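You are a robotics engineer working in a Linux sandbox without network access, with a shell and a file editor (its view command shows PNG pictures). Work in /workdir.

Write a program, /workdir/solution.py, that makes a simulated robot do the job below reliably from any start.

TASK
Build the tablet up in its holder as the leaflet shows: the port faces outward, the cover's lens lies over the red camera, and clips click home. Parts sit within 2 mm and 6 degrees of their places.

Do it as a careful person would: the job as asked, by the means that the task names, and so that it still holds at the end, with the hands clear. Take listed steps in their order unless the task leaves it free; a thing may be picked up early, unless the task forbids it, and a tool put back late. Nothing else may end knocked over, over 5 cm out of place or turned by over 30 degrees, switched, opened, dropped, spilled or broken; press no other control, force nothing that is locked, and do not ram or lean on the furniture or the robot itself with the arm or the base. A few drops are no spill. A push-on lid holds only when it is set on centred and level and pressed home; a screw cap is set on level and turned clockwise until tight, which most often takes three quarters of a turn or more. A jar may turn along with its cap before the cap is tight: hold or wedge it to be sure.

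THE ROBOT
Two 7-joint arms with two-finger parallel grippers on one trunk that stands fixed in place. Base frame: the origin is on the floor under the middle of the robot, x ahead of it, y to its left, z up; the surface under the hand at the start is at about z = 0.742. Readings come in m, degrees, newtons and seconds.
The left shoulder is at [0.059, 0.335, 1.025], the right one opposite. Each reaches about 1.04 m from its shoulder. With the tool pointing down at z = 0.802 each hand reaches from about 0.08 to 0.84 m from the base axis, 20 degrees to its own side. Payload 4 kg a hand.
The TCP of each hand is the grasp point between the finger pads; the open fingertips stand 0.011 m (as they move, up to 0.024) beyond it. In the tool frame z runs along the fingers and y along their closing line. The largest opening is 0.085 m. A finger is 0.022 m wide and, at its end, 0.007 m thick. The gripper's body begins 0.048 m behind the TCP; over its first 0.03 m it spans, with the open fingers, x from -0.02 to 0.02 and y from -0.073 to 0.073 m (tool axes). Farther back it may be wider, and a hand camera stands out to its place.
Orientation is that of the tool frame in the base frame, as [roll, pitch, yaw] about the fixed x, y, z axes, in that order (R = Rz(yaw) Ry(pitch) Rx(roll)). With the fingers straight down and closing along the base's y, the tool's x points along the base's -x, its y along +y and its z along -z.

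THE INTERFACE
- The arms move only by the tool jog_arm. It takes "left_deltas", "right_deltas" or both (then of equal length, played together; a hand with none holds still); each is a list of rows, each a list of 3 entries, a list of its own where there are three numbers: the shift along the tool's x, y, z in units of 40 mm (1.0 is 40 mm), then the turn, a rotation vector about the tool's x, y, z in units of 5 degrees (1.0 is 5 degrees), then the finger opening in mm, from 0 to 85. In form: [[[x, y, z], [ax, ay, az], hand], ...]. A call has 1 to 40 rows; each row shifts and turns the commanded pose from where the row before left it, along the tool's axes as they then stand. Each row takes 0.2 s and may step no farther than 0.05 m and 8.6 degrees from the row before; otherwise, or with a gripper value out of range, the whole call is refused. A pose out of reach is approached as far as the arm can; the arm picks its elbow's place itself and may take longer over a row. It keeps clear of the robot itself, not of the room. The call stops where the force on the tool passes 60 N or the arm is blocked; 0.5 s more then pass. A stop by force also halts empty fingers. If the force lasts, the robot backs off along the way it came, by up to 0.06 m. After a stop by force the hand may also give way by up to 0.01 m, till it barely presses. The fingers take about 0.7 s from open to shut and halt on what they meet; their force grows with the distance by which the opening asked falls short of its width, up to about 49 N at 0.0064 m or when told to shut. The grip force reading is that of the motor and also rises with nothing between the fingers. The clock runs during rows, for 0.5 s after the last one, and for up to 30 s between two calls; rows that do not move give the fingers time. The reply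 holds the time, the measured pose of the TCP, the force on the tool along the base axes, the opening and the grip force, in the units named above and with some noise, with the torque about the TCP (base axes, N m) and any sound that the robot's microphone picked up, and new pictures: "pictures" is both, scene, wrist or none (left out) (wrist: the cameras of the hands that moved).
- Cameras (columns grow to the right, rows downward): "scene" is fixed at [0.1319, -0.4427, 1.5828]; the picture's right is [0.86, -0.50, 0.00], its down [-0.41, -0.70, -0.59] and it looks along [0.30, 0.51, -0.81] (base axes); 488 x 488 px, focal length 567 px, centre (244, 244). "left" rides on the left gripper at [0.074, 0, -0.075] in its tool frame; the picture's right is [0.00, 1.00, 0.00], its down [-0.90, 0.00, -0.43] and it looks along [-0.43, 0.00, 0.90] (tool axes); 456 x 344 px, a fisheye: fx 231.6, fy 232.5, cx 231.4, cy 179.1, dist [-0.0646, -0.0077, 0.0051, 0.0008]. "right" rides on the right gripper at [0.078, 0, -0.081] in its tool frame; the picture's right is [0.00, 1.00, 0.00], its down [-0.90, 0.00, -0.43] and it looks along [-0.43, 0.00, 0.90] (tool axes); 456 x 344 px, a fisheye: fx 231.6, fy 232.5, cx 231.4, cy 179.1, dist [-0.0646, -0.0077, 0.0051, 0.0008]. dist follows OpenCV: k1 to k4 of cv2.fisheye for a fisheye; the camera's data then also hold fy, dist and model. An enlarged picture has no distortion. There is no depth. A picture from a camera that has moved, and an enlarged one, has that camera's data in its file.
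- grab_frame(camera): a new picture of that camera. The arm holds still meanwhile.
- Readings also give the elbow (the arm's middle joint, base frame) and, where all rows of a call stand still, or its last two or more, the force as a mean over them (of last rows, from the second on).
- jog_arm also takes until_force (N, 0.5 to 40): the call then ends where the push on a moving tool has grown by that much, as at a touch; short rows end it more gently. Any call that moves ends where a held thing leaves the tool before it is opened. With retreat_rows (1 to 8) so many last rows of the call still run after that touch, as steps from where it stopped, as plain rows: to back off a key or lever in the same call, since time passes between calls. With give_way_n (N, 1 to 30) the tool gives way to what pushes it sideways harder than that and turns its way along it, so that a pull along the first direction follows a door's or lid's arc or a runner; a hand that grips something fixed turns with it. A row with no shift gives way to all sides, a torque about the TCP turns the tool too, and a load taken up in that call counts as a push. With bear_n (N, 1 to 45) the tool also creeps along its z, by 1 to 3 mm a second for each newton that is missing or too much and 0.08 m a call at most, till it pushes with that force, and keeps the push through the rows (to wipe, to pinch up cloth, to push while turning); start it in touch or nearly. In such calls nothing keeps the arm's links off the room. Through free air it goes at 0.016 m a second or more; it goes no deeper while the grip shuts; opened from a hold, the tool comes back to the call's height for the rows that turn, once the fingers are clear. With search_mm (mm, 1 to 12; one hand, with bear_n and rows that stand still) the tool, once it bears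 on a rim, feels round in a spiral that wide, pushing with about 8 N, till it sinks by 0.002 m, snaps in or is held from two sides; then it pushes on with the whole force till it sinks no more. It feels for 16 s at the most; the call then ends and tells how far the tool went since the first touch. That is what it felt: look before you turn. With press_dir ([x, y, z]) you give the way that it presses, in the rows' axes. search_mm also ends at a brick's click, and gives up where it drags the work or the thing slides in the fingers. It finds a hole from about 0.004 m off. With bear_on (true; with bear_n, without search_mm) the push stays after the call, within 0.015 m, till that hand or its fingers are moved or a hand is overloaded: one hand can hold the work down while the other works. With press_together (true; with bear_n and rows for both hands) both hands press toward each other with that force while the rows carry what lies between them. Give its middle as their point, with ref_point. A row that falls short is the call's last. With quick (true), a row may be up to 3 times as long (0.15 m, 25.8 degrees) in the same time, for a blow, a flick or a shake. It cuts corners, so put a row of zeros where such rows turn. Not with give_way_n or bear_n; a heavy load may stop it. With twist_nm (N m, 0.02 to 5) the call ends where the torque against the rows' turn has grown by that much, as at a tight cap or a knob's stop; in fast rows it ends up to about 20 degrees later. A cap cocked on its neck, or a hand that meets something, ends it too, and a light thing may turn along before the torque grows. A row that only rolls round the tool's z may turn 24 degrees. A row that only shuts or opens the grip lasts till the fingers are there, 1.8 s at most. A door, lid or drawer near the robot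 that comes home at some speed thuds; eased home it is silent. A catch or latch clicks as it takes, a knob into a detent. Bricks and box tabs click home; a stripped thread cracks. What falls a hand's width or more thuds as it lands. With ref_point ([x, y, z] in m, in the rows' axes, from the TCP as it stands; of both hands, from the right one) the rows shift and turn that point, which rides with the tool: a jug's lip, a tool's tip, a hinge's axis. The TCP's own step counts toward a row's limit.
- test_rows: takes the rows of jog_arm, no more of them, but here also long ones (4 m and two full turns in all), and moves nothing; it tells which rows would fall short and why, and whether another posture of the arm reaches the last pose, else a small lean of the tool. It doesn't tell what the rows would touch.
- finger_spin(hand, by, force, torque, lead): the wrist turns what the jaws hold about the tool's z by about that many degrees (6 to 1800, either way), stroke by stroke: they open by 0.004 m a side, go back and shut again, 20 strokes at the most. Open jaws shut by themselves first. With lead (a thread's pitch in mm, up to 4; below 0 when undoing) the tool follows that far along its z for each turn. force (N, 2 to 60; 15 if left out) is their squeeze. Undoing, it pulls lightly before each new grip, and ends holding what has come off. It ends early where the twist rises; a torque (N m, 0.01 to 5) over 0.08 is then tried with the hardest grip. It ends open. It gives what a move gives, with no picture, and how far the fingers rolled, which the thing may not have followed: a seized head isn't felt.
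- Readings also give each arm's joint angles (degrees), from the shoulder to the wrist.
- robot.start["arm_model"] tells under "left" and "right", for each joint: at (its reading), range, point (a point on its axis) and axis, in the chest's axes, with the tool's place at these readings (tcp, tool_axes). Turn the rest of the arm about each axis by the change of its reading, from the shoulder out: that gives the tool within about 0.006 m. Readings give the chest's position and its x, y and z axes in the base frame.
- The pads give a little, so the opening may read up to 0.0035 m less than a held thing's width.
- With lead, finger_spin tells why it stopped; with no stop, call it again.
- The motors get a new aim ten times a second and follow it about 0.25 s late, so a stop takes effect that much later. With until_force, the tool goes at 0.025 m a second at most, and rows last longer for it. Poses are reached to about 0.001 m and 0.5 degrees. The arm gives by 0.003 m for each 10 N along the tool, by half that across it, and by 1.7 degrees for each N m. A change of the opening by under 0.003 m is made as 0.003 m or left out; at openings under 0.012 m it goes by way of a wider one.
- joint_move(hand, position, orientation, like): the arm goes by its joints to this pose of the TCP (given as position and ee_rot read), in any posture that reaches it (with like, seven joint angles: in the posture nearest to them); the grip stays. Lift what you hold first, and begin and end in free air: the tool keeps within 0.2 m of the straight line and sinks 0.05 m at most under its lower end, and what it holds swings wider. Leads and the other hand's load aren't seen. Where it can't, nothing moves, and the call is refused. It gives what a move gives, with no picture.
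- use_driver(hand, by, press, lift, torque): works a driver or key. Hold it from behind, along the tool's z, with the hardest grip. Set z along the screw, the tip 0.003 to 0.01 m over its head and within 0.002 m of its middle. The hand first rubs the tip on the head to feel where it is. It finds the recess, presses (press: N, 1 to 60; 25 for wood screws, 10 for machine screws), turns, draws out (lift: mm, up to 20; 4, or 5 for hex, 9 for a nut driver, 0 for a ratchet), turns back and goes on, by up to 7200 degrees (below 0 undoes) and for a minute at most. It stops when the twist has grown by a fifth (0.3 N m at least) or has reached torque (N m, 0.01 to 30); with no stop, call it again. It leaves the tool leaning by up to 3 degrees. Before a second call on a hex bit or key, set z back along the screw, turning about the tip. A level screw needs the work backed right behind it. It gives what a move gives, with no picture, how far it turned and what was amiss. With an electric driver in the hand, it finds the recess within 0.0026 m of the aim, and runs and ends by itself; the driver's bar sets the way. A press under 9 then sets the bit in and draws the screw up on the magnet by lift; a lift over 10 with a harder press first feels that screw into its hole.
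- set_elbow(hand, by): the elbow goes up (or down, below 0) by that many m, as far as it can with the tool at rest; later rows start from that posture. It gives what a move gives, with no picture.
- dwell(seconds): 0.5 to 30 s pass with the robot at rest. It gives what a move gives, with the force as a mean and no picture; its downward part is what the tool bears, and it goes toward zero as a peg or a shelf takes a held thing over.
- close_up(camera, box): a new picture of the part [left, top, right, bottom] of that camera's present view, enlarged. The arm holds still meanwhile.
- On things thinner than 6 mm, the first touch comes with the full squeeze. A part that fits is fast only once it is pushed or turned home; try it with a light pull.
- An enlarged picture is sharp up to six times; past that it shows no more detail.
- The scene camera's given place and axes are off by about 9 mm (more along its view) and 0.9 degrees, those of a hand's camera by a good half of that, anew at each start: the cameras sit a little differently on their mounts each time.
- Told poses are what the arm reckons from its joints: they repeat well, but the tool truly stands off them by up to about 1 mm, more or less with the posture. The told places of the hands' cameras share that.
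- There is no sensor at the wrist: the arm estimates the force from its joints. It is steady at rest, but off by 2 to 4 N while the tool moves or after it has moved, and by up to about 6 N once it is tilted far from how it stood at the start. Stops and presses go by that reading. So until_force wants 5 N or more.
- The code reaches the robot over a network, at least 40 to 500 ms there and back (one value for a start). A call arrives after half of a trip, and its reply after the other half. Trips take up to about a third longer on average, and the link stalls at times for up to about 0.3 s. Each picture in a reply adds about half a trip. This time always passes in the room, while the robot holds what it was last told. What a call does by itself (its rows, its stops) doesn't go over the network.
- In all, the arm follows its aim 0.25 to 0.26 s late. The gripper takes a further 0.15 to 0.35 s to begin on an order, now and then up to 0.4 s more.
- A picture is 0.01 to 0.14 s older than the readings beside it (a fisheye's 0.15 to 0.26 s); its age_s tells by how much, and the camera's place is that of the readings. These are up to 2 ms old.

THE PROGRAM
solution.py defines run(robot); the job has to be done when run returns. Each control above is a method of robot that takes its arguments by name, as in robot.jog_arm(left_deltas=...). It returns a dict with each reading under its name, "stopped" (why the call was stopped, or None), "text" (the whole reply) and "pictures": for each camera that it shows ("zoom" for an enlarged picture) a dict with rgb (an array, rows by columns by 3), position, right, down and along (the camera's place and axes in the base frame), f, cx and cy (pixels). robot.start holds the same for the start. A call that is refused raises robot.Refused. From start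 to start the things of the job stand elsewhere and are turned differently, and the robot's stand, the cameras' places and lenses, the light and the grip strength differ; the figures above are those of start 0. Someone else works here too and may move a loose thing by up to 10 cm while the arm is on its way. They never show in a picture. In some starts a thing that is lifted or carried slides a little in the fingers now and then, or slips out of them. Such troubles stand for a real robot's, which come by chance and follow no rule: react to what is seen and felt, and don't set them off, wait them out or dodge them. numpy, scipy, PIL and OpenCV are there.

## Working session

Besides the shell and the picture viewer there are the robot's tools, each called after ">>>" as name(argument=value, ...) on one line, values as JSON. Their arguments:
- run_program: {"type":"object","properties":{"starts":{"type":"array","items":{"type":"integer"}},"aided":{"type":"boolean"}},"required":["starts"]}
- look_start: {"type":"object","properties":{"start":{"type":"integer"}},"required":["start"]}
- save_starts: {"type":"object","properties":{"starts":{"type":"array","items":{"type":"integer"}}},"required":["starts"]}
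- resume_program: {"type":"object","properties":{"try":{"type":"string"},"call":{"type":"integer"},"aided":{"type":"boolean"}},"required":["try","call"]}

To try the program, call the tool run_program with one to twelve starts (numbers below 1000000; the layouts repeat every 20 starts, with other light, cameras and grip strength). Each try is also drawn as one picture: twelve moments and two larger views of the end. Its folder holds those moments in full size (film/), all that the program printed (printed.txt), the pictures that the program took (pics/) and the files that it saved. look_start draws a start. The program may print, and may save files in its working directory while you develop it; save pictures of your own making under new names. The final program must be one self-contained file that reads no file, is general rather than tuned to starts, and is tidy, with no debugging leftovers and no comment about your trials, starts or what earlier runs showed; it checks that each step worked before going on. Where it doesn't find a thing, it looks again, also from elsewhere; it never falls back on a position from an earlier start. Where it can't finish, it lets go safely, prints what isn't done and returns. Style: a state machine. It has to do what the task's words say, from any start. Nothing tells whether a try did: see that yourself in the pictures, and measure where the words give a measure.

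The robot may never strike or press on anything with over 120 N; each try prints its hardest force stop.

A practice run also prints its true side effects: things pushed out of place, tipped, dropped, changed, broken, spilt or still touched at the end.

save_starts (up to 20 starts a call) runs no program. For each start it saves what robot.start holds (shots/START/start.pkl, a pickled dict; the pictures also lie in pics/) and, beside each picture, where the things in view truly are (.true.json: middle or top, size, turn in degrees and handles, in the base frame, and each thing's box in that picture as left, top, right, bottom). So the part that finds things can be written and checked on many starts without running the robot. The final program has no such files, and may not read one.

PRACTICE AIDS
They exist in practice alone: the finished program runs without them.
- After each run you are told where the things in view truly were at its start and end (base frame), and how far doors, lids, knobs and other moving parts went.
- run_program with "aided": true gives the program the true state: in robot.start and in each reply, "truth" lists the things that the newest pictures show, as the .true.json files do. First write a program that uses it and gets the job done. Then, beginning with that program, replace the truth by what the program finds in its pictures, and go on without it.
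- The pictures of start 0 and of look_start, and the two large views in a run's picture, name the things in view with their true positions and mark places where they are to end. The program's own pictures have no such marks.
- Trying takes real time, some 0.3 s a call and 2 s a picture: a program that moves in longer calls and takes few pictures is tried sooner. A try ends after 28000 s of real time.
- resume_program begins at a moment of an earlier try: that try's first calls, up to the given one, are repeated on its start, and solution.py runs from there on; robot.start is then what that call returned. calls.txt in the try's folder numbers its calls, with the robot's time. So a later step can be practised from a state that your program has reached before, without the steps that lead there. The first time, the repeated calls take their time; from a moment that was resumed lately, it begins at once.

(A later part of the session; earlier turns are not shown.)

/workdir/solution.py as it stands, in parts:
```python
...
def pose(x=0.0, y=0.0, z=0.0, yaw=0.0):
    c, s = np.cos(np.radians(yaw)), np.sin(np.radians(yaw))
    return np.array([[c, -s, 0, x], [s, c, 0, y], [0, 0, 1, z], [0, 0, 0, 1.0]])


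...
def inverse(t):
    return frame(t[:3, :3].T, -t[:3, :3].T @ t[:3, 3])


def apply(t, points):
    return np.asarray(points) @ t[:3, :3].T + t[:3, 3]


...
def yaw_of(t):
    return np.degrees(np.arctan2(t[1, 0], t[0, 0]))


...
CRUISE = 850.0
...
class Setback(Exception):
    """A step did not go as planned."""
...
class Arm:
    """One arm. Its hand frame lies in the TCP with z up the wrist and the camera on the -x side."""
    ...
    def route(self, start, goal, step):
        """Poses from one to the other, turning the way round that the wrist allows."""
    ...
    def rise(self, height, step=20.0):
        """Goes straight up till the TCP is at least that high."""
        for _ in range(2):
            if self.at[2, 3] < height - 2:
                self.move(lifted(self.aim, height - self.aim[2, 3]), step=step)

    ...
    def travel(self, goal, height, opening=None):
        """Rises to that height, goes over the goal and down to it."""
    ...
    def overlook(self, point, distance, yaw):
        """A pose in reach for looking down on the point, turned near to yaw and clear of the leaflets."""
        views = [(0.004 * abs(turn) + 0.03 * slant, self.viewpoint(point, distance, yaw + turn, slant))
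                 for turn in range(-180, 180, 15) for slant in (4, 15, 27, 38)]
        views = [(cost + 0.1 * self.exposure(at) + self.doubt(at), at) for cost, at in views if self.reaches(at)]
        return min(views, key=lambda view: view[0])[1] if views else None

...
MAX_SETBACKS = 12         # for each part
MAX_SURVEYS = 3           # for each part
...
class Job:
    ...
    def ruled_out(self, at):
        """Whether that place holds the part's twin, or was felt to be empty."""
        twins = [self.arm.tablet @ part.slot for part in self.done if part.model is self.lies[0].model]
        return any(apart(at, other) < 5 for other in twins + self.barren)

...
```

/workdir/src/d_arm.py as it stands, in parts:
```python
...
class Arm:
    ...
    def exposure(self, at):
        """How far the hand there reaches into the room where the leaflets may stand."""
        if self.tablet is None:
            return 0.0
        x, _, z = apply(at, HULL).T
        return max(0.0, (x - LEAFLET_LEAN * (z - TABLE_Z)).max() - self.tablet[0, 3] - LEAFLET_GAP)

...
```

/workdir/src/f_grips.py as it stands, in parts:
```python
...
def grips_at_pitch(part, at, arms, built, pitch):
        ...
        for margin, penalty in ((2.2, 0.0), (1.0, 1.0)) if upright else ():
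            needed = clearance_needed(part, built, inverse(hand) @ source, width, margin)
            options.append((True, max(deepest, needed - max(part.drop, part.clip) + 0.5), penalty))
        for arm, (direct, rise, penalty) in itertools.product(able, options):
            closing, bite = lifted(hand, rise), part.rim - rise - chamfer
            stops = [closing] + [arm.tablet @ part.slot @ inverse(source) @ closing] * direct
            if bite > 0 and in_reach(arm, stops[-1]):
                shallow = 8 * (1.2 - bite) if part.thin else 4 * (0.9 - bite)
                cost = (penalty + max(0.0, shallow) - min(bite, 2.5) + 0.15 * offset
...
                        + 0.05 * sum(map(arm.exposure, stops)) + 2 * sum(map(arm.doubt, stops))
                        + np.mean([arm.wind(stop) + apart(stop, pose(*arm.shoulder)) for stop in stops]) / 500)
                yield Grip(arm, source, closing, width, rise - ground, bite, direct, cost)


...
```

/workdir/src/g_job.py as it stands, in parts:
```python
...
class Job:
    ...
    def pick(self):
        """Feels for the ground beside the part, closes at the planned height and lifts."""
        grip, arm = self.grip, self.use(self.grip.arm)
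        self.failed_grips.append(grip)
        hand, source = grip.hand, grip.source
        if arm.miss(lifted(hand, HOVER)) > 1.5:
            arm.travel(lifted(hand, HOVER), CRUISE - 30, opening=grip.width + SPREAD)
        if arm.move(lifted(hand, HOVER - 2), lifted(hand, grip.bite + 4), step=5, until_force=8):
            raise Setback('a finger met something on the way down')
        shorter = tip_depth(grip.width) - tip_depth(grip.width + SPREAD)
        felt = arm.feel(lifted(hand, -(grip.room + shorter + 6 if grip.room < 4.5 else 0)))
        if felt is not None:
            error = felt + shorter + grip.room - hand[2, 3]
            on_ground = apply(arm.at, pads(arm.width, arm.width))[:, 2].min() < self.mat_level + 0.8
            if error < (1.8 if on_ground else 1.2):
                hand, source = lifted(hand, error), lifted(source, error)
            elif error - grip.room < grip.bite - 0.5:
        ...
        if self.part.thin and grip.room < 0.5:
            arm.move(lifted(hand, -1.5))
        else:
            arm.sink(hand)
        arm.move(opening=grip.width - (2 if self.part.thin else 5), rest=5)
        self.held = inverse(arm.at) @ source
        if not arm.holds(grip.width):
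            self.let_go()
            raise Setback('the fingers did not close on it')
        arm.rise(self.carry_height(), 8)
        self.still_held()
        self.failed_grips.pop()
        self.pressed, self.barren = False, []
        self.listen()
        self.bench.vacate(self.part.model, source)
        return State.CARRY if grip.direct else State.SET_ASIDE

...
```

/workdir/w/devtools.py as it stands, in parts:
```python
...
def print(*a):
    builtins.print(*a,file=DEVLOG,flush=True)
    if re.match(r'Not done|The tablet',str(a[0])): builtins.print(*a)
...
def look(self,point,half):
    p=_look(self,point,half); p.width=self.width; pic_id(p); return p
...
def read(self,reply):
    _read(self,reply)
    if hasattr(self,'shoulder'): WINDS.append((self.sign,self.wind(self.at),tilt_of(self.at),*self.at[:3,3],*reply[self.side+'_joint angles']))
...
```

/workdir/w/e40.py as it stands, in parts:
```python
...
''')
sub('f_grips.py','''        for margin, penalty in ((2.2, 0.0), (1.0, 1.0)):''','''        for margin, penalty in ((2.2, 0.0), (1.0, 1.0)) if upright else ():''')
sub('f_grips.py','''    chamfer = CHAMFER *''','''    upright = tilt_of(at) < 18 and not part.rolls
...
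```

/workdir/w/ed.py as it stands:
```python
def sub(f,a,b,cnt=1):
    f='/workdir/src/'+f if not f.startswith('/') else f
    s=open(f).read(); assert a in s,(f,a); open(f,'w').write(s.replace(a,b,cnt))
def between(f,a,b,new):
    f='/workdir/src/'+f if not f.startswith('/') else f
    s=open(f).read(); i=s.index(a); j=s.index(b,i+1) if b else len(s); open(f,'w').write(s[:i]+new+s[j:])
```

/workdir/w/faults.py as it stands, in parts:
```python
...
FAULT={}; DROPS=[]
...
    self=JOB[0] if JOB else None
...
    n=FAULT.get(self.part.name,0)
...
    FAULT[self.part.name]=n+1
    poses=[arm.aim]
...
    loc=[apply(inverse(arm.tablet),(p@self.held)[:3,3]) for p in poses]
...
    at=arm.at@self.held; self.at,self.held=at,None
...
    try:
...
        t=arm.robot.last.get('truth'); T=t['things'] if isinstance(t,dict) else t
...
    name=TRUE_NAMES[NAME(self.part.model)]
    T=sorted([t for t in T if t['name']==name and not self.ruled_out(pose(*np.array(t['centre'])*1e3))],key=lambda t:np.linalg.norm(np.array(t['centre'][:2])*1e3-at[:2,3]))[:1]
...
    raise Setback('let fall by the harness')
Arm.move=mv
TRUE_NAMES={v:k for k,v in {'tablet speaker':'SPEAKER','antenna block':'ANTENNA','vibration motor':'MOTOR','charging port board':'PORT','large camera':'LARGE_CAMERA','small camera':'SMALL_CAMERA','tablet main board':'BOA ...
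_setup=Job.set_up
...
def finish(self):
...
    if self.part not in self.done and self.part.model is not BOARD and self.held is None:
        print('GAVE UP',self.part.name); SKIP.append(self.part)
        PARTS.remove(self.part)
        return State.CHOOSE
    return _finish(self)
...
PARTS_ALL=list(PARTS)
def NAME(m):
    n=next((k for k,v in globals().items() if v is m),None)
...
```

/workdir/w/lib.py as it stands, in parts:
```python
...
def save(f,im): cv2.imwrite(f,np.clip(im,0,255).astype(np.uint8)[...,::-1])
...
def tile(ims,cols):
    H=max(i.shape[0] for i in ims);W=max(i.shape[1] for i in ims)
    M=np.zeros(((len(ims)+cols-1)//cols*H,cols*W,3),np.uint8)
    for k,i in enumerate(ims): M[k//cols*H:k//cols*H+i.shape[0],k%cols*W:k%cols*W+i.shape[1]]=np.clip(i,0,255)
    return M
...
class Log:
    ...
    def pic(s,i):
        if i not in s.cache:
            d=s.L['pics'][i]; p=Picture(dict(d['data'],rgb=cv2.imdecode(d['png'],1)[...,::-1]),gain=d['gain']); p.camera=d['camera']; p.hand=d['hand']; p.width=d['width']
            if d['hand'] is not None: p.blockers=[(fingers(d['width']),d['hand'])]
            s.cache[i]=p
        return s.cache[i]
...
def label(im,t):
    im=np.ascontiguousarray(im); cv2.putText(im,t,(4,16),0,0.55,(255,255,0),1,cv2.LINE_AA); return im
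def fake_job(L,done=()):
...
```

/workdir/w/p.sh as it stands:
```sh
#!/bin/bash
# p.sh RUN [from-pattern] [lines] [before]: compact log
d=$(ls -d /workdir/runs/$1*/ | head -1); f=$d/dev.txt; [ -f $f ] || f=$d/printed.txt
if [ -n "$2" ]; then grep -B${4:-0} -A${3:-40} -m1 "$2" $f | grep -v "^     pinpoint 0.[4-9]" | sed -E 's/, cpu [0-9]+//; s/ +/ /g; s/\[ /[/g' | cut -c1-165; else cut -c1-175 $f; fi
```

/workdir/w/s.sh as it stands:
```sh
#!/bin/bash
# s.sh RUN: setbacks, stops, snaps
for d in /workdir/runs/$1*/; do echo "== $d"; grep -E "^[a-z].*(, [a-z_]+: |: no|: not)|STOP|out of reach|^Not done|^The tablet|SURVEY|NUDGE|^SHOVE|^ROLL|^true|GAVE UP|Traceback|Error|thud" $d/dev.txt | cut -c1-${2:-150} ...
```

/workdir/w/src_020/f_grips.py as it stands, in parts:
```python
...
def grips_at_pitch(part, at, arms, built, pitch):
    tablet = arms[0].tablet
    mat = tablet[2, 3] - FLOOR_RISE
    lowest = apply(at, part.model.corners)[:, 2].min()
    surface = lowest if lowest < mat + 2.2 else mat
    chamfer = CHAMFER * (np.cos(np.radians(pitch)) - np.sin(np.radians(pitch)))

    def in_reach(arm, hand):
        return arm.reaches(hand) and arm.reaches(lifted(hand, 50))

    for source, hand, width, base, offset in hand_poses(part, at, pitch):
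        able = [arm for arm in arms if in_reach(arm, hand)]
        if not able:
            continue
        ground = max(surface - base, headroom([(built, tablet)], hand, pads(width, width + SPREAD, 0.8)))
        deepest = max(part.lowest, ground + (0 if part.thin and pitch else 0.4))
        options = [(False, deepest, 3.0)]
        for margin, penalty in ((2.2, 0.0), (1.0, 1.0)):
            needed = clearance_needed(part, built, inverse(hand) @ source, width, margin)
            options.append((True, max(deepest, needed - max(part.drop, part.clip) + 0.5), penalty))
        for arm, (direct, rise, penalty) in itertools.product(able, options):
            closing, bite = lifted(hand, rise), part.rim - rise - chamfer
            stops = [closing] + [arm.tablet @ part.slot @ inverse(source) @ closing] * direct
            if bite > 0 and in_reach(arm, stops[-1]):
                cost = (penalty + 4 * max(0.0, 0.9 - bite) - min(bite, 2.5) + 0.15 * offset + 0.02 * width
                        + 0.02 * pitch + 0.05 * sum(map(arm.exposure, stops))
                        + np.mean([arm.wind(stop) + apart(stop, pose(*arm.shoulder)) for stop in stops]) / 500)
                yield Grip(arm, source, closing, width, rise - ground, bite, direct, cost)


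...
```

>>> run_program(starts=[2,7,11], aided=true)

```text
start 2: the program ran to its end; ended at 1245 s after 539 calls; force stops 0; side effects: none; picture: runs/037_start2/film.png
truly, at the start (base frame, m): tablet speaker middle [0.477, -0.206, 0.745], turned 156.0 degrees; tablet speaker middle [0.372, 0.28, 0.745], turned 149.0 degrees; antenna block middle [0.723, 0.085, 0.745], turned 107.0 degrees; vibration motor middle [0.499, 0.069, 0.745], turned -82.0 degrees; charging port board middle [0.447, 0.125, 0.745], turned -113.0 degrees; large camera middle [0.402, 0.103, 0.746], turned -77.0 degrees; small camera middle [0.537, -0.048, 0.745], turned -94.0 degrees; tablet main board middle [0.54, -0.225, 0.751], turned -90.0 degrees; tablet battery middle [0.675, -0.197, 0.745], turned -92.0 degrees; tablet battery middle [0.697, -0.277, 0.745], turned 7.0 degrees; battery bridge middle [0.446, -0.01, 0.744], turned 136.0 degrees; battery bridge middle [0.583, -0.152, 0.744], turned 35.0 degrees; shield can middle [0.723, -0.092, 0.744], turned -162.0 degrees; card reader middle [0.71, -0.036, 0.744], turned -28.0 degrees; modem module middle [0.41, -0.051, 0.744], turned 82.0 degrees; tablet back cover middle [0.603, 0.184, 0.753], turned -2.0 degrees
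truly, at the end (base frame, m): tablet speaker middle [0.463, 0.112, 0.745], turned 175.0 degrees; tablet speaker middle [0.372, 0.28, 0.745], turned 149.0 degrees; antenna block middle [0.447, 0.149, 0.745], turned 90.0 degrees; vibration motor middle [0.461, 0.062, 0.745], turned -60.0 degrees; charging port board middle [0.506, 0.016, 0.745], turned -1.0 degrees; large camera middle [0.402, 0.103, 0.746], turned -77.0 degrees; small camera middle [0.537, -0.048, 0.745], turned -94.0 degrees; tablet main board middle [0.54, -0.225, 0.751], turned -90.0 degrees; tablet battery middle [0.675, -0.197, 0.745], turned -92.0 degrees; tablet battery middle [0.697, -0.277, 0.745], turned 7.0 degrees; battery bridge middle [0.446, -0.01, 0.744], turned 136.0 degrees; battery bridge middle [0.489, -0.031, 0.744], turned 90.0 degrees; shield can middle [0.723, -0.092, 0.744], turned -162.0 degrees; card reader middle [0.444, -0.151, 0.744], turned -180.0 degrees; modem module middle [0.506, 0.075, 0.744], turned 0.0 degrees; tablet back cover middle [0.603, 0.184, 0.753], turned -2.0 degrees
port board flipped pic 25: [([1.0, 0.0, 3.0], 180)]
port board again pic 33: [([1.0, 1.0, 3.0], 0)]
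  taken as upright
vibration motor flipped pic 37: [([3.0, 2.0, 3.0], 180)]
vibration motor again pic 45: [([1.0, 1.0, 3.0], 0)]
  taken as upright
modem flipped pic 49: [([0.0, 0.0, 2.0], 180)]
modem again pic 57: [([-0.0, 0.0, 2.0], 0)]
  taken as upright
antenna flipped pic 61: [([-1.0, 1.0, 3.0], 180)]
antenna again pic 69: [([1.0, -1.0, 3.0], 0)]
  taken as upright
left speaker flipped pic 73: [([3.0, 37.0, 3.0], 0)]
  taken as upright
left bridge flipped pic 79: [([1.0, -2.0, 2.0], 180)]
left bridge again pic 87: [([-0.0, -1.0, 2.0], 0)]
  taken as upright
card reader flipped pic 91: [([0.0, -0.0, 2.0], 180)]
card reader again pic 99: [([-0.0, -1.0, 2.0], 0)]
  taken as upright
Not done: left speaker, right speaker, large camera, antenna, small camera, port board, vibration motor, main board, modem, card reader, shield can, left battery, right battery, left bridge, right bridge, cover, pen

start 7: the program ran to its end; ended at 1053 s after 464 calls; force stops 0; side effects: none; picture: runs/037_start7/film.png
truly, at the start (base frame, m): tablet speaker middle [0.346, 0.086, 0.745], turned -140.0 degrees; tablet speaker middle [0.296, 0.373, 0.745], turned -43.0 degrees; antenna block middle [0.323, -0.103, 0.745], turned 49.0 degrees; vibration motor middle [0.261, -0.005, 0.743], turned 68.0 degrees; charging port board middle [0.397, 0.002, 0.745], turned 98.0 degrees; large camera middle [0.263, 0.174, 0.744], turned -56.0 degrees; small camera middle [0.397, 0.045, 0.745], turned 176.0 degrees; tablet main board middle [0.44, -0.125, 0.751], turned -90.0 degrees; tablet battery middle [0.57, -0.064, 0.745], turned -104.0 degrees; tablet battery middle [0.546, -0.176, 0.745], turned -171.0 degrees; battery bridge middle [0.399, 0.193, 0.744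], turned -77.0 degrees; battery bridge middle [0.392, -0.106, 0.744], turned 55.0 degrees; shield can middle [0.611, -0.158, 0.744], turned 54.0 degrees; card reader middle [0.477, -0.156, 0.744], turned -164.0 degrees; modem module middle [0.339, -0.061, 0.744], turned -108.0 degrees; tablet back cover middle [0.508, 0.299, 0.753], turned -3.0 degrees
truly, at the end (base frame, m): tablet speaker middle [0.346, 0.086, 0.745], turned -140.0 degrees; tablet speaker middle [0.341, 0.145, 0.745], turned -90.0 degrees; antenna block middle [0.4, 0.106, 0.745], turned -180.0 degrees; vibration motor middle [0.4, 0.0, 0.745], turned 89.0 degrees; charging port board middle [0.339, 0.015, 0.745], turned 4.0 degrees; large camera middle [0.263, 0.174, 0.744], turned -56.0 degrees; small camera middle [0.401, 0.055, 0.745], turned -178.0 degrees; tablet main board middle [0.44, -0.125, 0.751], turned -90.0 degrees; tablet battery middle [0.57, -0.064, 0.745], turned -104.0 degrees; tablet battery middle [0.546, -0.176, 0.745], turned -171.0 degrees; battery bridge middle [0.396, 0.018, 0.744], turned -14.0 degrees; battery bridge middle [0.392, -0.106, 0.744], turned 55.0 degrees; shield can middle [0.611, -0.158, 0.744], turned 54.0 degrees; card reader middle [0.477, -0.156, 0.744], turned -164.0 degrees; modem module middle [0.354, -0.047, 0.744], turned 180.0 degrees; tablet back cover middle [0.508, 0.299, 0.753], turned -3.0 degrees
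port board flipped pic 25: [([1.0, -2.0, 3.0], 180)]
port board again pic 33: [([-1.0, -0.0, 3.0], 0)]
  taken as upright
vibration motor flipped pic 37: [([-0.0, 1.0, 3.0], 180)]
vibration motor again pic 45: [([-1.0, 1.0, 3.0], 0)]
  taken as upright
modem flipped pic 49: [([-0.0, 0.0, 2.0], 180)]
modem again pic 57: [([-0.0, -1.0, 2.0], 0)]
  taken as upright
antenna flipped pic 61: [([-0.0, 1.0, 3.0], 180)]
antenna again pic 69: [([-1.0, 1.0, 3.0], 0)]
  taken as upright
left speaker flipped pic 73: [([1.0, 1.0, 3.0], 180)]
left speaker again pic 81: [([1.0, -5.0, 3.0], 0)]
  taken as upright
left bridge flipped pic 85: [([-5.0, -27.0, 2.0], 0)]
  taken as upright
card reader FIND the left arm did not get there (out of reach)
Not done: left speaker, right speaker, large camera, antenna, small camera, port board, vibration motor, main board, modem, card reader, shield can, left battery, right battery, left bridge, right bridge, cover, pen

start 11: the program ran to its end; ended at 1209 s after 517 calls; force stops 0; side effects: none; picture: runs/037_start11/film.png
truly, at the start (base frame, m): tablet speaker middle [0.376, 0.125, 0.745], turned -57.0 degrees; tablet speaker middle [0.369, 0.252, 0.745], turned 116.0 degrees; antenna block middle [0.664, 0.113, 0.745], turned -92.0 degrees; vibration motor middle [0.312, -0.167, 0.743], turned 24.0 degrees; charging port board middle [0.392, -0.074, 0.745], turned -70.0 degrees; large camera middle [0.405, 0.037, 0.746], turned -146.0 degrees; small camera middle [0.392, 0.31, 0.745], turned 92.0 degrees; tablet main board middle [0.396, -0.168, 0.744], turned -60.0 degrees; tablet battery middle [0.583, -0.11, 0.745], turned -86.0 degrees; tablet battery middle [0.574, -0.205, 0.745], turned -108.0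 degrees; battery bridge middle [0.653, -0.139, 0.744], turned -102.0 degrees; battery bridge middle [0.475, -0.236, 0.744], turned 111.0 degrees; shield can middle [0.45, -0.286, 0.744], turned -101.0 degrees; card reader middle [0.422, 0.226, 0.744], turned 46.0 degrees; modem module middle [0.313, -0.049, 0.742], turned 3.0 degrees; tablet back cover middle [0.556, 0.268, 0.753], turned 0.0 degrees
truly, at the end (base frame, m): tablet speaker middle [0.385, 0.09, 0.745], turned -90.0 degrees; tablet speaker middle [0.369, 0.252, 0.745], turned 116.0 degrees; antenna block middle [0.444, 0.091, 0.745], turned -90.0 degrees; vibration motor middle [0.385, -0.013, 0.745], turned 59.0 degrees; charging port board middle [0.447, 0.002, 0.745], turned -70.0 degrees; large camera middle [0.405, 0.037, 0.746], turned -146.0 degrees; small camera middle [0.392, 0.31, 0.745], turned 92.0 degrees; tablet main board middle [0.396, -0.168, 0.744], turned -60.0 degrees; tablet battery middle [0.583, -0.11, 0.745], turned -86.0 degrees; tablet battery middle [0.574, -0.205, 0.745], turned -108.0 degrees; battery bridge middle [0.653, -0.139, 0.744], turned -102.0 degrees; battery bridge middle [0.446, 0.046, 0.744], turned 180.0 degrees; shield can middle [0.45, -0.286, 0.744], turned -101.0 degrees; card reader middle [0.447, -0.088, 0.744], turned -180.0 degrees; modem module middle [0.445, -0.046, 0.744], turned 180.0 degrees; tablet back cover middle [0.556, 0.268, 0.753], turned 0.0 degrees
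port board APPROACH it is no longer where it was seen
vibration motor flipped pic 27: [([-1.0, 4.0, 4.0], 180)]
vibration motor again pic 35: [([-0.0, 3.0, 4.0], 0)]
  taken as upright
modem flipped pic 39: [([0.0, 0.0, 3.0], 180)]
modem again pic 47: [([-1.0, -0.0, 2.0], 0)]
  taken as upright
antenna flipped pic 51: [([-0.0, -2.0, 3.0], 180)]
antenna again pic 59: [([-1.0, 1.0, 3.0], 0)]
  taken as upright
left speaker flipped pic 63: [([1.0, -2.0, 3.0], 180)]
left speaker again pic 71: [([-1.0, -0.0, 3.0], 0)]
  taken as upright
left bridge flipped pic 75: [([1.0, 1.0, 3.0], 180)]
left bridge again pic 83: [([0.0, 1.0, 3.0], 0)]
  taken as upright
card reader flipped pic 87: [([-1.0, -1.0, 2.0], 180)]
card reader again pic 95: [([2.0, 2.0, 3.0], 0)]
  taken as upright
Not done: left speaker, right speaker, large camera, antenna, small camera, port board, vibration motor, main board, modem, card reader, shield can, left battery, right battery, left bridge, right bridge, cover, pen
```

```bash
cd /workdir/w; python3 - <<'E'
from ed import *
sub('f_grips.py','''0.15 * offset + 0.02 * width
                        + (0.02 if part.thin else 0.08) * pitch + 0.05 * sum(map(arm.exposure, stops)) + 2 * sum(map(arm.doubt, stops))
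''','''0.15 * offset
                        + (-0.1 if part.rolls else 0.02) * width + (0.02 if part.thin else 0.08) * pitch
                        + 0.05 * sum(map(arm.exposure, stops)) + 2 * sum(map(arm.doubt, stops))
''')
s=open('faults.py').read()
i=s.index('_arrive=Arm.arrive'); j=s.index('TRUE_NAMES={')
s=s[:i]+'''_mv=Arm.move
def mv(arm,*goals,**k):
    self=JOB[0] if JOB else None
    if self is None or self.state_name!='CARRY' or self.held is None or len(goals)<2: return _mv(arm,*goals,**k)
    n=FAULT.get(self.part.name,0)
    if n>=FAULTS.get(self.part.name,FAULTS['*']): return _mv(arm,*goals,**k)
    FAULT[self.part.name]=n+1
    poses=[arm.aim]
    for g in goals: poses+=arm.route(poses[-1],g,12)
    loc=[apply(inverse(arm.tablet),(p@self.held)[:3,3]) for p in poses]
    d=[max(abs(l[0])-112,abs(l[1])-72) for l in loc]
    near=[i for i,e in enumerate(d) if NEAR[0]<e<NEAR[1] and i>1] or [len(poses)-1]
    k=RNG.choice(near)
    _mv(arm,*poses[1:k+1:3],poses[k]); _mv(arm,poses[min(k+1,len(poses)-1)],opening=min(85,self.grip.width+6),step=4)
    at=arm.at@self.held; self.at,self.held=at,None
    print('FAULT part in tablet',apply(inverse(arm.tablet),at[:3,3]))
    arm.rise(CRUISE-30,8); T=[]
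    try:
        arm.travel(arm.overlook(at[:3,3],190,yaw_of(arm.at)),CRUISE,opening=85); i=arm.look(at[:3,3],70).id
        t=arm.robot.last.get('truth'); T=t['things'] if isinstance(t,dict) else t
    except Setback: i=None
    name=TRUE_NAMES[NAME(self.part.model)]
    T=sorted([t for t in T if t['name']==name and not self.ruled_out(pose(*np.array(t['centre'])*1e3))],key=lambda t:np.linalg.norm(np.array(t['centre'][:2])*1e3-at[:2,3]))[:1]
    print('true, fault:',self.part.name,'pic',i,[(apply(inverse(arm.tablet),np.array(t['centre'])*1e3).round().tolist(),t['tilt']) for t in T])
    raise Setback('let fall by the harness')
Arm.move=mv
'''+s[j:]
s=s[:s.index("FAULTS={'*'")]+"FAULTS={'*':1,'cover':0}; NEAR=(-14,8); MAX_SURVEYS=2; MAX_SETBACKS=9\n"
s=s.replace("return n or [PARTS_ALL","return n or getattr(m,'label',None) or [PARTS_ALL").replace("if self.part not in self.done and","self.part=self.lies[0]\n    if self.part not in self.done and")
open('faults.py','w').write(s)
E
sed -i 's/SET_ASIDE|SURVEY|NUDGE/SURVEY|NUDGE|^SHOVE|^ROLL|^true/' s.sh; cd ..; w/mk.sh w/devtools.py w/faults.py; tail -22 solution.py
```

```text
Arm.move=mv
TRUE_NAMES={v:k for k,v in {'tablet speaker':'SPEAKER','antenna block':'ANTENNA','vibration motor':'MOTOR','charging port board':'PORT','large camera':'LARGE_CAMERA','small camera':'SMALL_CAMERA','tablet main board':'BOARD','tablet battery':'BATTERY','battery bridge':'BRIDGE','shield can':'SHIELD','card reader':'READER','modem module':'MODEM','tablet back cover':'COVER','tablet pen':'PEN'}.items()}
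_setup=Job.set_up
def set_up(self):
    global RNG
    r=_setup(self); RNG=random.Random(int(self.arm.tablet[0,3]*1000)); return r
Job.set_up=set_up
_finish=Job.finish
SKIP=[]
def finish(self):
    self.part=self.lies[0]
    if self.part not in self.done and self.part.model is not BOARD and self.held is None:
        print('GAVE UP',self.part.name); SKIP.append(self.part)
        PARTS.remove(self.part)
        return State.CHOOSE
    return _finish(self)
Job.finish=finish
PARTS_ALL=list(PARTS)
def NAME(m):
    n=next((k for k,v in globals().items() if v is m),None)
    return n or getattr(m,'label',None) or [PARTS_ALL.index(p) for p in getattr(m,'parts',[])]
FAULTS={'*':1,'cover':0}; NEAR=(-14,8); MAX_SURVEYS=2; MAX_SETBACKS=9
```

>>> run_program(starts=[3,6,10], aided=true)

```text
start 3: the program crashed; ended at 5509 s after 2108 calls; force stops 1, the hardest at 66 N; side effects: none; picture: runs/038_start3/film.png
truly, at the start (base frame, m): tablet speaker middle [0.375, -0.083, 0.745], turned -110.0 degrees; tablet speaker middle [0.587, 0.178, 0.745], turned -89.0 degrees; antenna block middle [0.292, 0.172, 0.745], turned 11.0 degrees; vibration motor middle [0.374, -0.149, 0.745], turned -88.0 degrees; charging port board middle [0.42, 0.061, 0.745], turned 128.0 degrees; large camera middle [0.351, 0.001, 0.746], turned 147.0 degrees; small camera middle [0.451, -0.092, 0.745], turned -142.0 degrees; tablet main board middle [0.44, -0.175, 0.751], turned -90.0 degrees; tablet battery middle [0.593, -0.127, 0.745], turned 162.0 degrees; tablet battery middle [0.688, -0.23, 0.743], turned -96.0 degrees; battery bridge middle [0.337, -0.24, 0.744], turned -164.0 degrees; battery bridge middle [0.302, -0.013, 0.744], turned 42.0 degrees;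 shield can middle [0.392, -0.197, 0.744], turned 147.0 degrees; card reader middle [0.493, -0.095, 0.744], turned 13.0 degrees; modem module middle [0.262, -0.056, 0.742], turned -10.0 degrees; tablet back cover middle [0.444, 0.229, 0.753], turned 4.0 degrees
truly, at the end (base frame, m): tablet speaker middle [0.489, 0.121, 0.757], turned -91.0 degrees; tablet speaker middle [0.534, 0.167, 0.753], turned -86.0 degrees; antenna block middle [0.53, 0.123, 0.757], turned -90.0 degrees; vibration motor middle [0.484, -0.091, 0.745], turned -105.0 degrees; charging port board middle [0.553, -0.044, 0.757], turned -90.0 degrees; large camera middle [0.562, 0.118, 0.758], turned -90.0 degrees; small camera middle [0.504, -0.085, 0.745], turned 7.0 degrees; tablet main board middle [0.559, 0.041, 0.756], turned -90.0 degrees; tablet battery middle [0.431, 0.034, 0.754], turned -108.0 degrees; tablet battery middle [0.502, 0.079, 0.758], turned -91.0 degrees; battery bridge middle [0.541, 0.008, 0.759], turned 90.0 degrees; battery bridge middle [0.541, 0.074, 0.76], turned -89.0 degrees; shield can middle [0.492, -0.077, 0.755], turned 118.0 degrees; card reader middle [0.565, 0.072, 0.759], turned -91.0 degrees; modem module middle [0.565, 0.01, 0.759], turned 90.0 degrees; tablet back cover middle [0.37, 0.195, 0.753], turned -90.0 degrees
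Traceback (most recent call last):
  File "solution.py", line 1827, in run
    try: _run(Rec(robot))
         ~~~~^^^^^^^^^^^^
  File "solution.py", line 1723, in run
    state = job.step(state)
  File "solution.py", line 1820, in step
    r=_step(self,state)
  File "solution.py", line 1130, in step
    return getattr(self, state.name.lower())()
           ~~~~~~~~~~~~~~~~~~~~~~~~~~~~~~~~~^^
  File "solution.py", line 1874, in finish
    PARTS.remove(self.part)
    ~~~~~~~~~~~~^^^^^^^^^^^
ValueError: list.remove(x): x not in list

start 6: the program ran to its end; ended at 2597 s after 1002 calls; force stops 1, the hardest at 66 N; side effects: none; picture: runs/038_start6/film.png
truly, at the start (base frame, m): tablet speaker middle [0.312, 0.205, 0.745], turned -26.0 degrees; tablet speaker middle [0.612, -0.021, 0.745], turned -135.0 degrees; antenna block middle [0.317, -0.252, 0.745], turned 115.0 degrees; vibration motor middle [0.564, -0.218, 0.745], turned 100.0 degrees; charging port board middle [0.358, 0.149, 0.745], turned 17.0 degrees; large camera middle [0.469, -0.197, 0.746], turned 50.0 degrees; small camera middle [0.419, -0.325, 0.745], turned -17.0 degrees; tablet main board middle [0.383, -0.237, 0.744], turned -93.0 degrees; tablet battery middle [0.594, -0.33, 0.745], turned -175.0 degrees; tablet battery middle [0.392, -0.02, 0.745], turned 75.0 degrees; battery bridge middle [0.504, -0.231, 0.744], turned 171.0 degrees; battery bridge middle [0.325, -0.194, 0.744], turned 36.0 degrees; shield can middle [0.466, -0.264, 0.744], turned 80.0 degrees; card reader middle [0.376, 0.046, 0.744], turned -7.0 degrees; modem module middle [0.339, 0.107, 0.744], turned 12.0 degrees; tablet back cover middle [0.504, 0.148, 0.753], turned 1.0 degrees
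truly, at the end (base frame, m): tablet speaker middle [0.459, 0.071, 0.75], turned 105.0 degrees; tablet speaker middle [0.491, 0.021, 0.757], turned -90.0 degrees; antenna block middle [0.531, 0.023, 0.757], turned 90.0 degrees; vibration motor middle [0.525, -0.141, 0.757], turned -175.0 degrees; charging port board middle [0.554, -0.145, 0.757], turned -90.0 degrees; large camera middle [0.562, 0.018, 0.758], turned 88.0 degrees; small camera middle [0.566, -0.125, 0.757], turned 0.0 degrees; tablet main board middle [0.445, -0.174, 0.753], turned -87.0 degrees; tablet battery middle [0.594, -0.33, 0.745], turned -175.0 degrees; tablet battery middle [0.392, -0.02, 0.745], turned 75.0 degrees; battery bridge middle [0.504, -0.231, 0.744], turned 171.0 degrees; battery bridge middle [0.325, -0.194, 0.744], turned 36.0 degrees; shield can middle [0.466, -0.264, 0.744], turned 80.0 degrees; card reader middle [0.376, 0.046, 0.744], turned -7.0 degrees; modem module middle [0.339, 0.107, 0.744], turned 12.0 degrees; tablet back cover middle [0.504, 0.148, 0.753], turned 1.0 degrees
Not done: main board, modem, card reader, shield can, left battery, right battery, left bridge, right bridge, cover, pen

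start 10: the program crashed; ended at 3729 s after 1412 calls; force stops 0; side effects: tab stylus on the floor; picture: runs/038_start10/film.png
truly, at the start (base frame, m): tablet speaker middle [0.42, 0.141, 0.745], turned 124.0 degrees; tablet speaker middle [0.511, -0.019, 0.745], turned -117.0 degrees; antenna block middle [0.361, -0.022, 0.743], turned 173.0 degrees; vibration motor middle [0.581, -0.233, 0.745], turned -132.0 degrees; charging port board middle [0.453, -0.072, 0.745], turned -154.0 degrees; large camera middle [0.714, -0.029, 0.746], turned 49.0 degrees; small camera middle [0.723, 0.013, 0.745], turned 130.0 degrees; tablet main board middle [0.533, -0.257, 0.751], turned -91.0 degrees; tablet battery middle [0.664, -0.216, 0.745], turned -91.0 degrees; tablet battery middle [0.65, -0.298, 0.745], turned -76.0 degrees; battery bridge middle [0.526, -0.154, 0.744], turned 177.0 degrees; battery bridge middle [0.441, -0.019, 0.744], turned -153.0 degrees; shield can middle [0.473, -0.131, 0.744], turned 128.0 degrees; card reader middle [0.478, -0.272, 0.744], turned 35.0 degrees; modem module middle [0.532, -0.117, 0.744], turned 95.0 degrees; tablet back cover middle [0.606, 0.12, 0.753], turned 0.0 degrees
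truly, at the end (base frame, m): tablet speaker middle [0.59, -0.141, 0.757], turned 90.0 degrees; tablet speaker middle [0.59, 0.021, 0.757], turned -89.0 degrees; antenna block middle [0.63, 0.024, 0.757], turned -90.0 degrees; charging port board middle [0.653, -0.144, 0.757], turned -90.0 degrees; tablet main board middle [0.659, -0.06, 0.756], turned -90.0 degrees; tablet battery middle [0.602, -0.026, 0.757], turned -90.0 degrees; tablet battery middle [0.509, -0.057, 0.749], turned 144.0 degrees; battery bridge middle [0.641, -0.027, 0.759], turned 91.0 degrees; battery bridge middle [0.641, -0.093, 0.759], turned 90.0 degrees; shield can middle [0.662, -0.06, 0.759], turned 90.0 degrees; card reader middle [0.664, -0.029, 0.759], turned -90.0 degrees; modem module middle [0.664, -0.091, 0.759], turned -90.0 degrees; tablet back cover middle [0.62, -0.06, 0.768], turned -90.0 degrees; tablet pen middle [0.292, -0.029, 0.004], turned -78.0 degrees; press plate middle [0.625, -0.445, 0.756], turned 0.0 degrees; thumb nut middle [0.497, -0.435, 0.749], turned 90.0 degrees
Traceback (most recent call last):
  File "solution.py", line 1827, in run
    try: _run(Rec(robot))
         ~~~~^^^^^^^^^^^^
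  File "solution.py", line 1723, in run
    state = job.step(state)
  File "solution.py", line 1820, in step
    r=_step(self,state)
  File "solution.py", line 1130, in step
    return getattr(self, state.name.lower())()
           ~~~~~~~~~~~~~~~~~~~~~~~~~~~~~~~~~^^
  File "solution.py", line 1874, in finish
    PARTS.remove(self.part)
    ~~~~~~~~~~~~^^^^^^^^^^^
ValueError: list.remove(x): x not in list
```

```bash
cd /workdir; for k in 3 6 10; do echo "== $k"; grep -E "^[a-z].*(, [a-z_]+: |: no|: not)|STOP|^SURVEY|^NUDGE|^SHOVE|^ROLL|GAVE UP|^true" runs/038_start$k/dev.txt | grep -v harness | sed -E 's/ \[call.*//; s/true, fault: /\n* /; s/^[a-z ]+, ([a-z_]+): /\1: /; s/^(SURVEY|NUDGE|SHOVE|ROLL) .*/\1/; s/it is no longer where it was seen/gone/; s/the fingers did not close on it/noclose/; s/a finger met something/met/; s/\.0//g' | cut -c1-70 | uniq -c | sed -E 's/^ *1 //; s/^ +//' | tr '\n' ';' | sed 's/;;/\n/g'; echo; done
```

```text
== 3
;* left speaker pic 25 [([-126, 13, -1], 90)];SURVEY;3 pick: noclose;NUDGE;pick: noclose;NUDGE;2 pick: noclose;2 approach: gone;NUDGE;GAVE UP right speaker
* large camera pic 121 [([-12, -36, 4], 180)];SURVEY;find: the left arm did not get there (out of reach);ROLL
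* antenna pic 159 [([-93, -53, 8], 28)]
* small camera pic 168 [([126, -13, -9], 0)];3 pick: met beside it;SHOVE;3 pick: met beside it;SHOVE;3 pick: met beside it;GAVE UP small camera
* port board pic 194 [([13, -61, 6], 0)]
* vibration motor pic 204 [([121, -32, -5], 90)];SURVEY;[779] STOP stopped in row 3 (left hand): the force on the tool pass;find: the left arm did not get there (stopped in row 3 (left hand): th;pick: noclose;2 pick: met beside it;SHOVE;3 pick: met beside it;SHOVE;shove: the fingers found no room beside it;SHOVE;GAVE UP vibration motor
* main board pic 323 [([108, -20, 5], 6)]
* modem pic 330 [([46, -89, -10], 0)];pick: met beside it
* card reader pic 343 [([-17, -109, -10], 0)]
* shield can pic 352 [([108, -29, 2], 34)];approach: gone;3 pick: noclose;NUDGE;3 pick: noclose;NUDGE;GAVE UP shield can
* left battery pic 384 [([118, 50, 3], 19)]
* right battery pic 395 [([31, -72, 3], 17)];SHOVE;shove: the right arm did not get there (out of reach);SHOVE;[1429] STOP stopped in row 5 (left hand): the held thing left the t;shove: it slipped out of the fingers;6 SHOVE;shove: the left arm did not get there (out of reach);[1482] STOP stopped in row 4 (left hand): the held thing left the t;SHOVE;shove: the left arm did not get there (out of reach);SHOVE;GAVE UP right battery
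* left bridge pic 409 [([-2, -112, -5], 42)];3 pick: met beside it;SHOVE;2 pick: met beside it;pick: met on the way down;SHOVE
* right bridge pic 436 [([137, -59, -10], 180)];SURVEY;ROLL;2 seat: it did not come to rest in its place;press: it did not go home;seat: it did not come to rest in its place;press: it did not go home;seat: it did not come to rest in its place;GAVE UP cover
* pen pic 506 [];2 check: it lies off its place;press: it is not felt in its place;SURVEY;2 approach: the two views of it disagree;pick: noclose;2 approach: gone;NUDGE;2 GAVE UP pen;
== 6
;* left speaker pic 25 [([-131, -61, -4], 155)];SURVEY;pick: noclose;NUDGE;pick: noclose;2 NUDGE;pick: noclose;2 NUDGE;pick: noclose;NUDGE;GAVE UP right speaker
* large camera pic 112 [([146, -45, -8], 180)];SURVEY;[397] STOP stopped in row 15 (right hand): the force on the tool pa;find: the right arm did not get there (stopped in row 15 (right hand):;ROLL
* antenna pic 147 [([40, -86, -9], 180)];SURVEY;ROLL
* small camera pic 183 [([112, 30, -1], 0)];pick: noclose;NUDGE;SURVEY;ROLL
* port board pic 222 [([-56, -57, 6], 2)];check: it lies off its place
* vibration motor pic 235 [([95, 5, 5], 17)];[858] STOP stopped in row 4 (right hand): the held thing left the t
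* main board pic 244 [([114, -77, -2], 33)];pick: noclose;2 SURVEY;pick: noclose;SURVEY;main board: not found;
== 10
;* left speaker pic 25 [([-65, -53, 6], 1)]
* right speaker pic 32 [([25, -73, 1], 32)]
* large camera pic 42 [([-43, 95, -9], 0)]
* antenna pic 51 [([-73, -59, 8], 105)];SURVEY;NUDGE;3 pick: noclose;NUDGE;nudge: it is not felt where it was seen;ROLL
* small camera pic 118 [([32, 52, 4], 14)]
* port board pic 127 [([49, -62, 5], 0)];seat: it cannot be set in as it is held
* vibration motor pic 137 [([112, -9, -2], 0)]
* main board pic 145 [([107, -34, 4], 16)]
* modem pic 154 [([15, -89, -11], 180)];SURVEY;ROLL
* card reader pic 190 [([135, -59, -11], 180)];SURVEY;ROLL
* shield can pic 225 [([38, -57, 4], 11)]
* left battery pic 232 [([113, 8, 1], 28)]
* right battery pic 243 [([10, -77, 2], 16)];SHOVE;NUDGE;SHOVE;shove: the right arm did not get there (out of reach);SHOVE;shove: the left arm did not get there (out of reach);SHOVE;shove: the right arm did not get there (out of reach);SHOVE;shove: the right arm did not get there (out of reach);SHOVE;shove: the left arm did not get there (out of reach);SHOVE;shove: the left arm did not get there (out of reach);SHOVE;shove: the right arm did not get there (out of reach);SHOVE;shove: the right arm did not get there (out of reach);SHOVE;shove: the left arm did not get there (out of reach);GAVE UP right battery
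* left bridge pic 260 [([58, -63, 4], 0)]
* right bridge pic 267 [([8, -63, 7], 21)];2 pick: met beside it;check: it lies off its place
* pen pic 295 [];2 SURVEY;2 NUDGE;SURVEY;pen: not found;2 GAVE UP pen;
```

```bash
cd /workdir; w/p.sh 038_start3 "\[779\] STOP" 2 9; echo; w/p.sh 038_start6 "\[397\] STOP" 2 7; echo; w/p.sh 038_start10 "true, fault: right battery" 32
```

```text
 #391 fit MOTOR q=0.37 [495.05 -103.28 750.22] yaw 5.7 tilt 16.0 d [-0.28 0.79 4.38 -26.01 -1.07 -4.38]
 #392 fit MOTOR q=0.39 [494.41 -104.18 750.43] yaw 7.4 tilt 11.3 d [0.28 -0.47 3.49 -21.55 -21.87 -3.31]
 #393 fit MOTOR q=0.38 [494.38 -104.43 749.34] yaw 13.3 tilt 11.5 d [0.2 0.67 4.09 3.19 -31.37 4.29]
 #394 fit MOTOR q=0.39 [493.74 -105.65 751.35] yaw 6.0 tilt 22.6 d [-0.99 0.43 3.89 18.91 -9.66 0.44]
 #395 fit MOTOR q=0.33 [495.73 -105.86 746.66] yaw 7.7 tilt 11.8 d [-0.05 2.12 2.21 30.22 0.81 -2.22]
 #396 fit MOTOR q=0.41 [499.7 -107.3 749.9] yaw 17.0 tilt 37.4 d [1.47 -0.97 0.74 5.09 1.54 -0.56]
 #397 fit MOTOR q=0.37 [499.75 -107.16 748.11] yaw 9.4 tilt 33.7 d [0.86 -2.96 1.48 -19.71 13.88 1.91]
 #398 fit MOTOR q=0.38 [495.44 -102.83 752.18] yaw 13.7 tilt 21.5 d [-0.28 1.47 4.61 -9.14 21.54 2.27]
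 pinpoint 0.19
 [779] STOP stopped in row 3 (left hand): the force on the tool passed its limit at 66 N (the readings are from after the stop); the commanded pose is now the measur
vibration motor, find: the left arm did not get there (stopped in row 3 (left hand): the force on the tool passed its limit at 66 N (the readings are from after the 
RECOVER vibration motor [call 779, 2089 s]

 pinpoint 0.14
 pinpoint 0.08
 pinpoint 0.03
 pinpoint 0.04
SURVEY large camera [call 370, 996 s]
 leads [(766.0, -239.0, 742.0, 0), (476.0, -205.0, 742.0, 15), (560.0, 16.0, 754.0, 0), (770.0, -126.0, 742.0, 0), (566.0, 22.0, 754.0, 0)]
FIND large camera [call 396, 1036 s]
 [397] STOP stopped in row 15 (right hand): the force on the tool passed its limit at 66 N (the readings are from after the stop); the commanded pose is now the meas
large camera, find: the right arm did not get there (stopped in row 15 (right hand): the force on the tool passed its limit at 66 N (the readings are from after the 
RECOVER large camera [call 397, 1044 s]

true, fault: right battery pic 243 [([10.0, -77.0, 2.0], 16)]
right battery, carry: let fall by the harness
RECOVER right battery [call 986, 2487 s]
FIND right battery [call 986, 2487 s]
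 #163 fit_freely BATTERY q=0.92 [547.22 -64.05 755.3 ] yaw 139.7 tilt 16.1 d [-0.04 0.04 6.22 -11.24 11.54 -0.68]
APPROACH right battery [call 988, 2494 s]
SHOVE right battery [call 988, 2494 s]
 feel 767.0 tips 743.1 rel [-0.28 -0.17 6.04] [-1.1, -1.3, 3.6]
FIND right battery [call 995, 2513 s]
 #164 fit_freely BATTERY q=0.82 [550.22 -69.22 755.53] yaw 136.4 tilt 15.4 d [-0.11 -0.69 6.64 -11.44 10.36 -0.62]
APPROACH right battery [call 997, 2518 s]
NUDGE right battery [call 997, 2518 s]
 feel 788.6 tips 764.7 rel [-0.34 0.28 9.41] [-1.1, -2.6, 6.1]
 bear 8 z 780.8 [0.9, -1.3, 9.1]
FIND right battery [call 1003, 2542 s]
 #165 fit_freely BATTERY q=0.90 [525.96 -63.63 751.62] yaw 143.0 tilt 11.5 d [0.13 0.24 5.54 -7.26 8.96 0.02]
APPROACH right battery [call 1006, 2546 s]
SHOVE right battery [call 1006, 2546 s]
right battery, shove: the right arm did not get there (out of reach)
RECOVER right battery [call 1008, 2559 s]
FIND right battery [call 1014, 2571 s]
 #166 fit_freely BATTERY q=0.84 [525.08 -65.06 750.58] yaw 143.1 tilt 10.6 d [-0.32 0.84 4.49 -7.32 7.67 -0.47]
APPROACH right battery [call 1017, 2580 s]
SHOVE right battery [call 1017, 2580 s]
right battery, shove: the left arm did not get there (out of reach)
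RECOVER right battery [call 1019, 2592 s]
RELOCATE right battery [call 1025, 2606 s]
 #167 fit built q=0.61 [622.05 -59.73 754.51] yaw -90.1 tilt 0.0 d [-0.61 -1.06 0.12 -0.01 -0.01 -0.09]
FIND right battery [call 1027, 2611 s]
```

```bash
cd /workdir; grep -h "expo" runs/031*/dev.txt runs/02[5-9]*/dev.txt | grep -v "expo 0" | sed -E 's/.*(left|right) hand (\[[^]]*\]) yaw (-?[0-9]+).*expo ([0-9]+)/\4 \1 \2 \3/' | sort -rn | head -8; grep -B40 "\[779\] STOP" runs/038_start3/dev.txt | grep -E "leads|^FIND|^SURVEY" ; grep -E "leads" runs/038_start3/dev.txt | sed -n 1,200p | grep -n "" | tail -60 | head -0; cd w; python3 - <<'E'
from lib import *
for run,p in (('038_start6',(766,-239,742)),):
    L=Log(run); j=fake_job(L); a=j.arms[1]; print(a.tablet[:3,3])
    v=a.overlook(np.array(p,float),165,-45); print(v[:3,3],yaw_of(v),a.exposure(v))
    W=np.array(L.L['winds']); 
    ims=[label(cv2.resize(L.pic(i).data['rgb'],(440,440)),str(m)) for i,m,h in L.L['views'] if m[0]>560]
    save('a.png',tile(ims,3))
E
```

```text
66 right [ 707.69 -301.06  764.95] -177
49 right [ 755.62 -245.38  763.07] -2
44 right [ 670.8  -372.66  768.48] -73
25 right [ 730.63 -244.34  762.9 ] -3
12 right [ 666.81 -177.2   766.78] -139
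     leads [(497.0, -106.0, 742.0, 0), (765.0, 113.0, 742.0, 0), (299.0, -11.0, 742.0, 0), (305.0, -18.0, 742.0, 0), (526.0, -41.0, 754.0, 0)]
FIND vibration motor [call 766, 2044 s, cpu 631]
     leads [(498.0, -106.0, 742.0, 0), (528.0, -42.0, 754.0, 0), (487.0, -81.0, 742.0, 0)]
[520.62 -59.63 753.99]
[ 743.75 -238.83  785.27] 0.0 78.74647124087153
```

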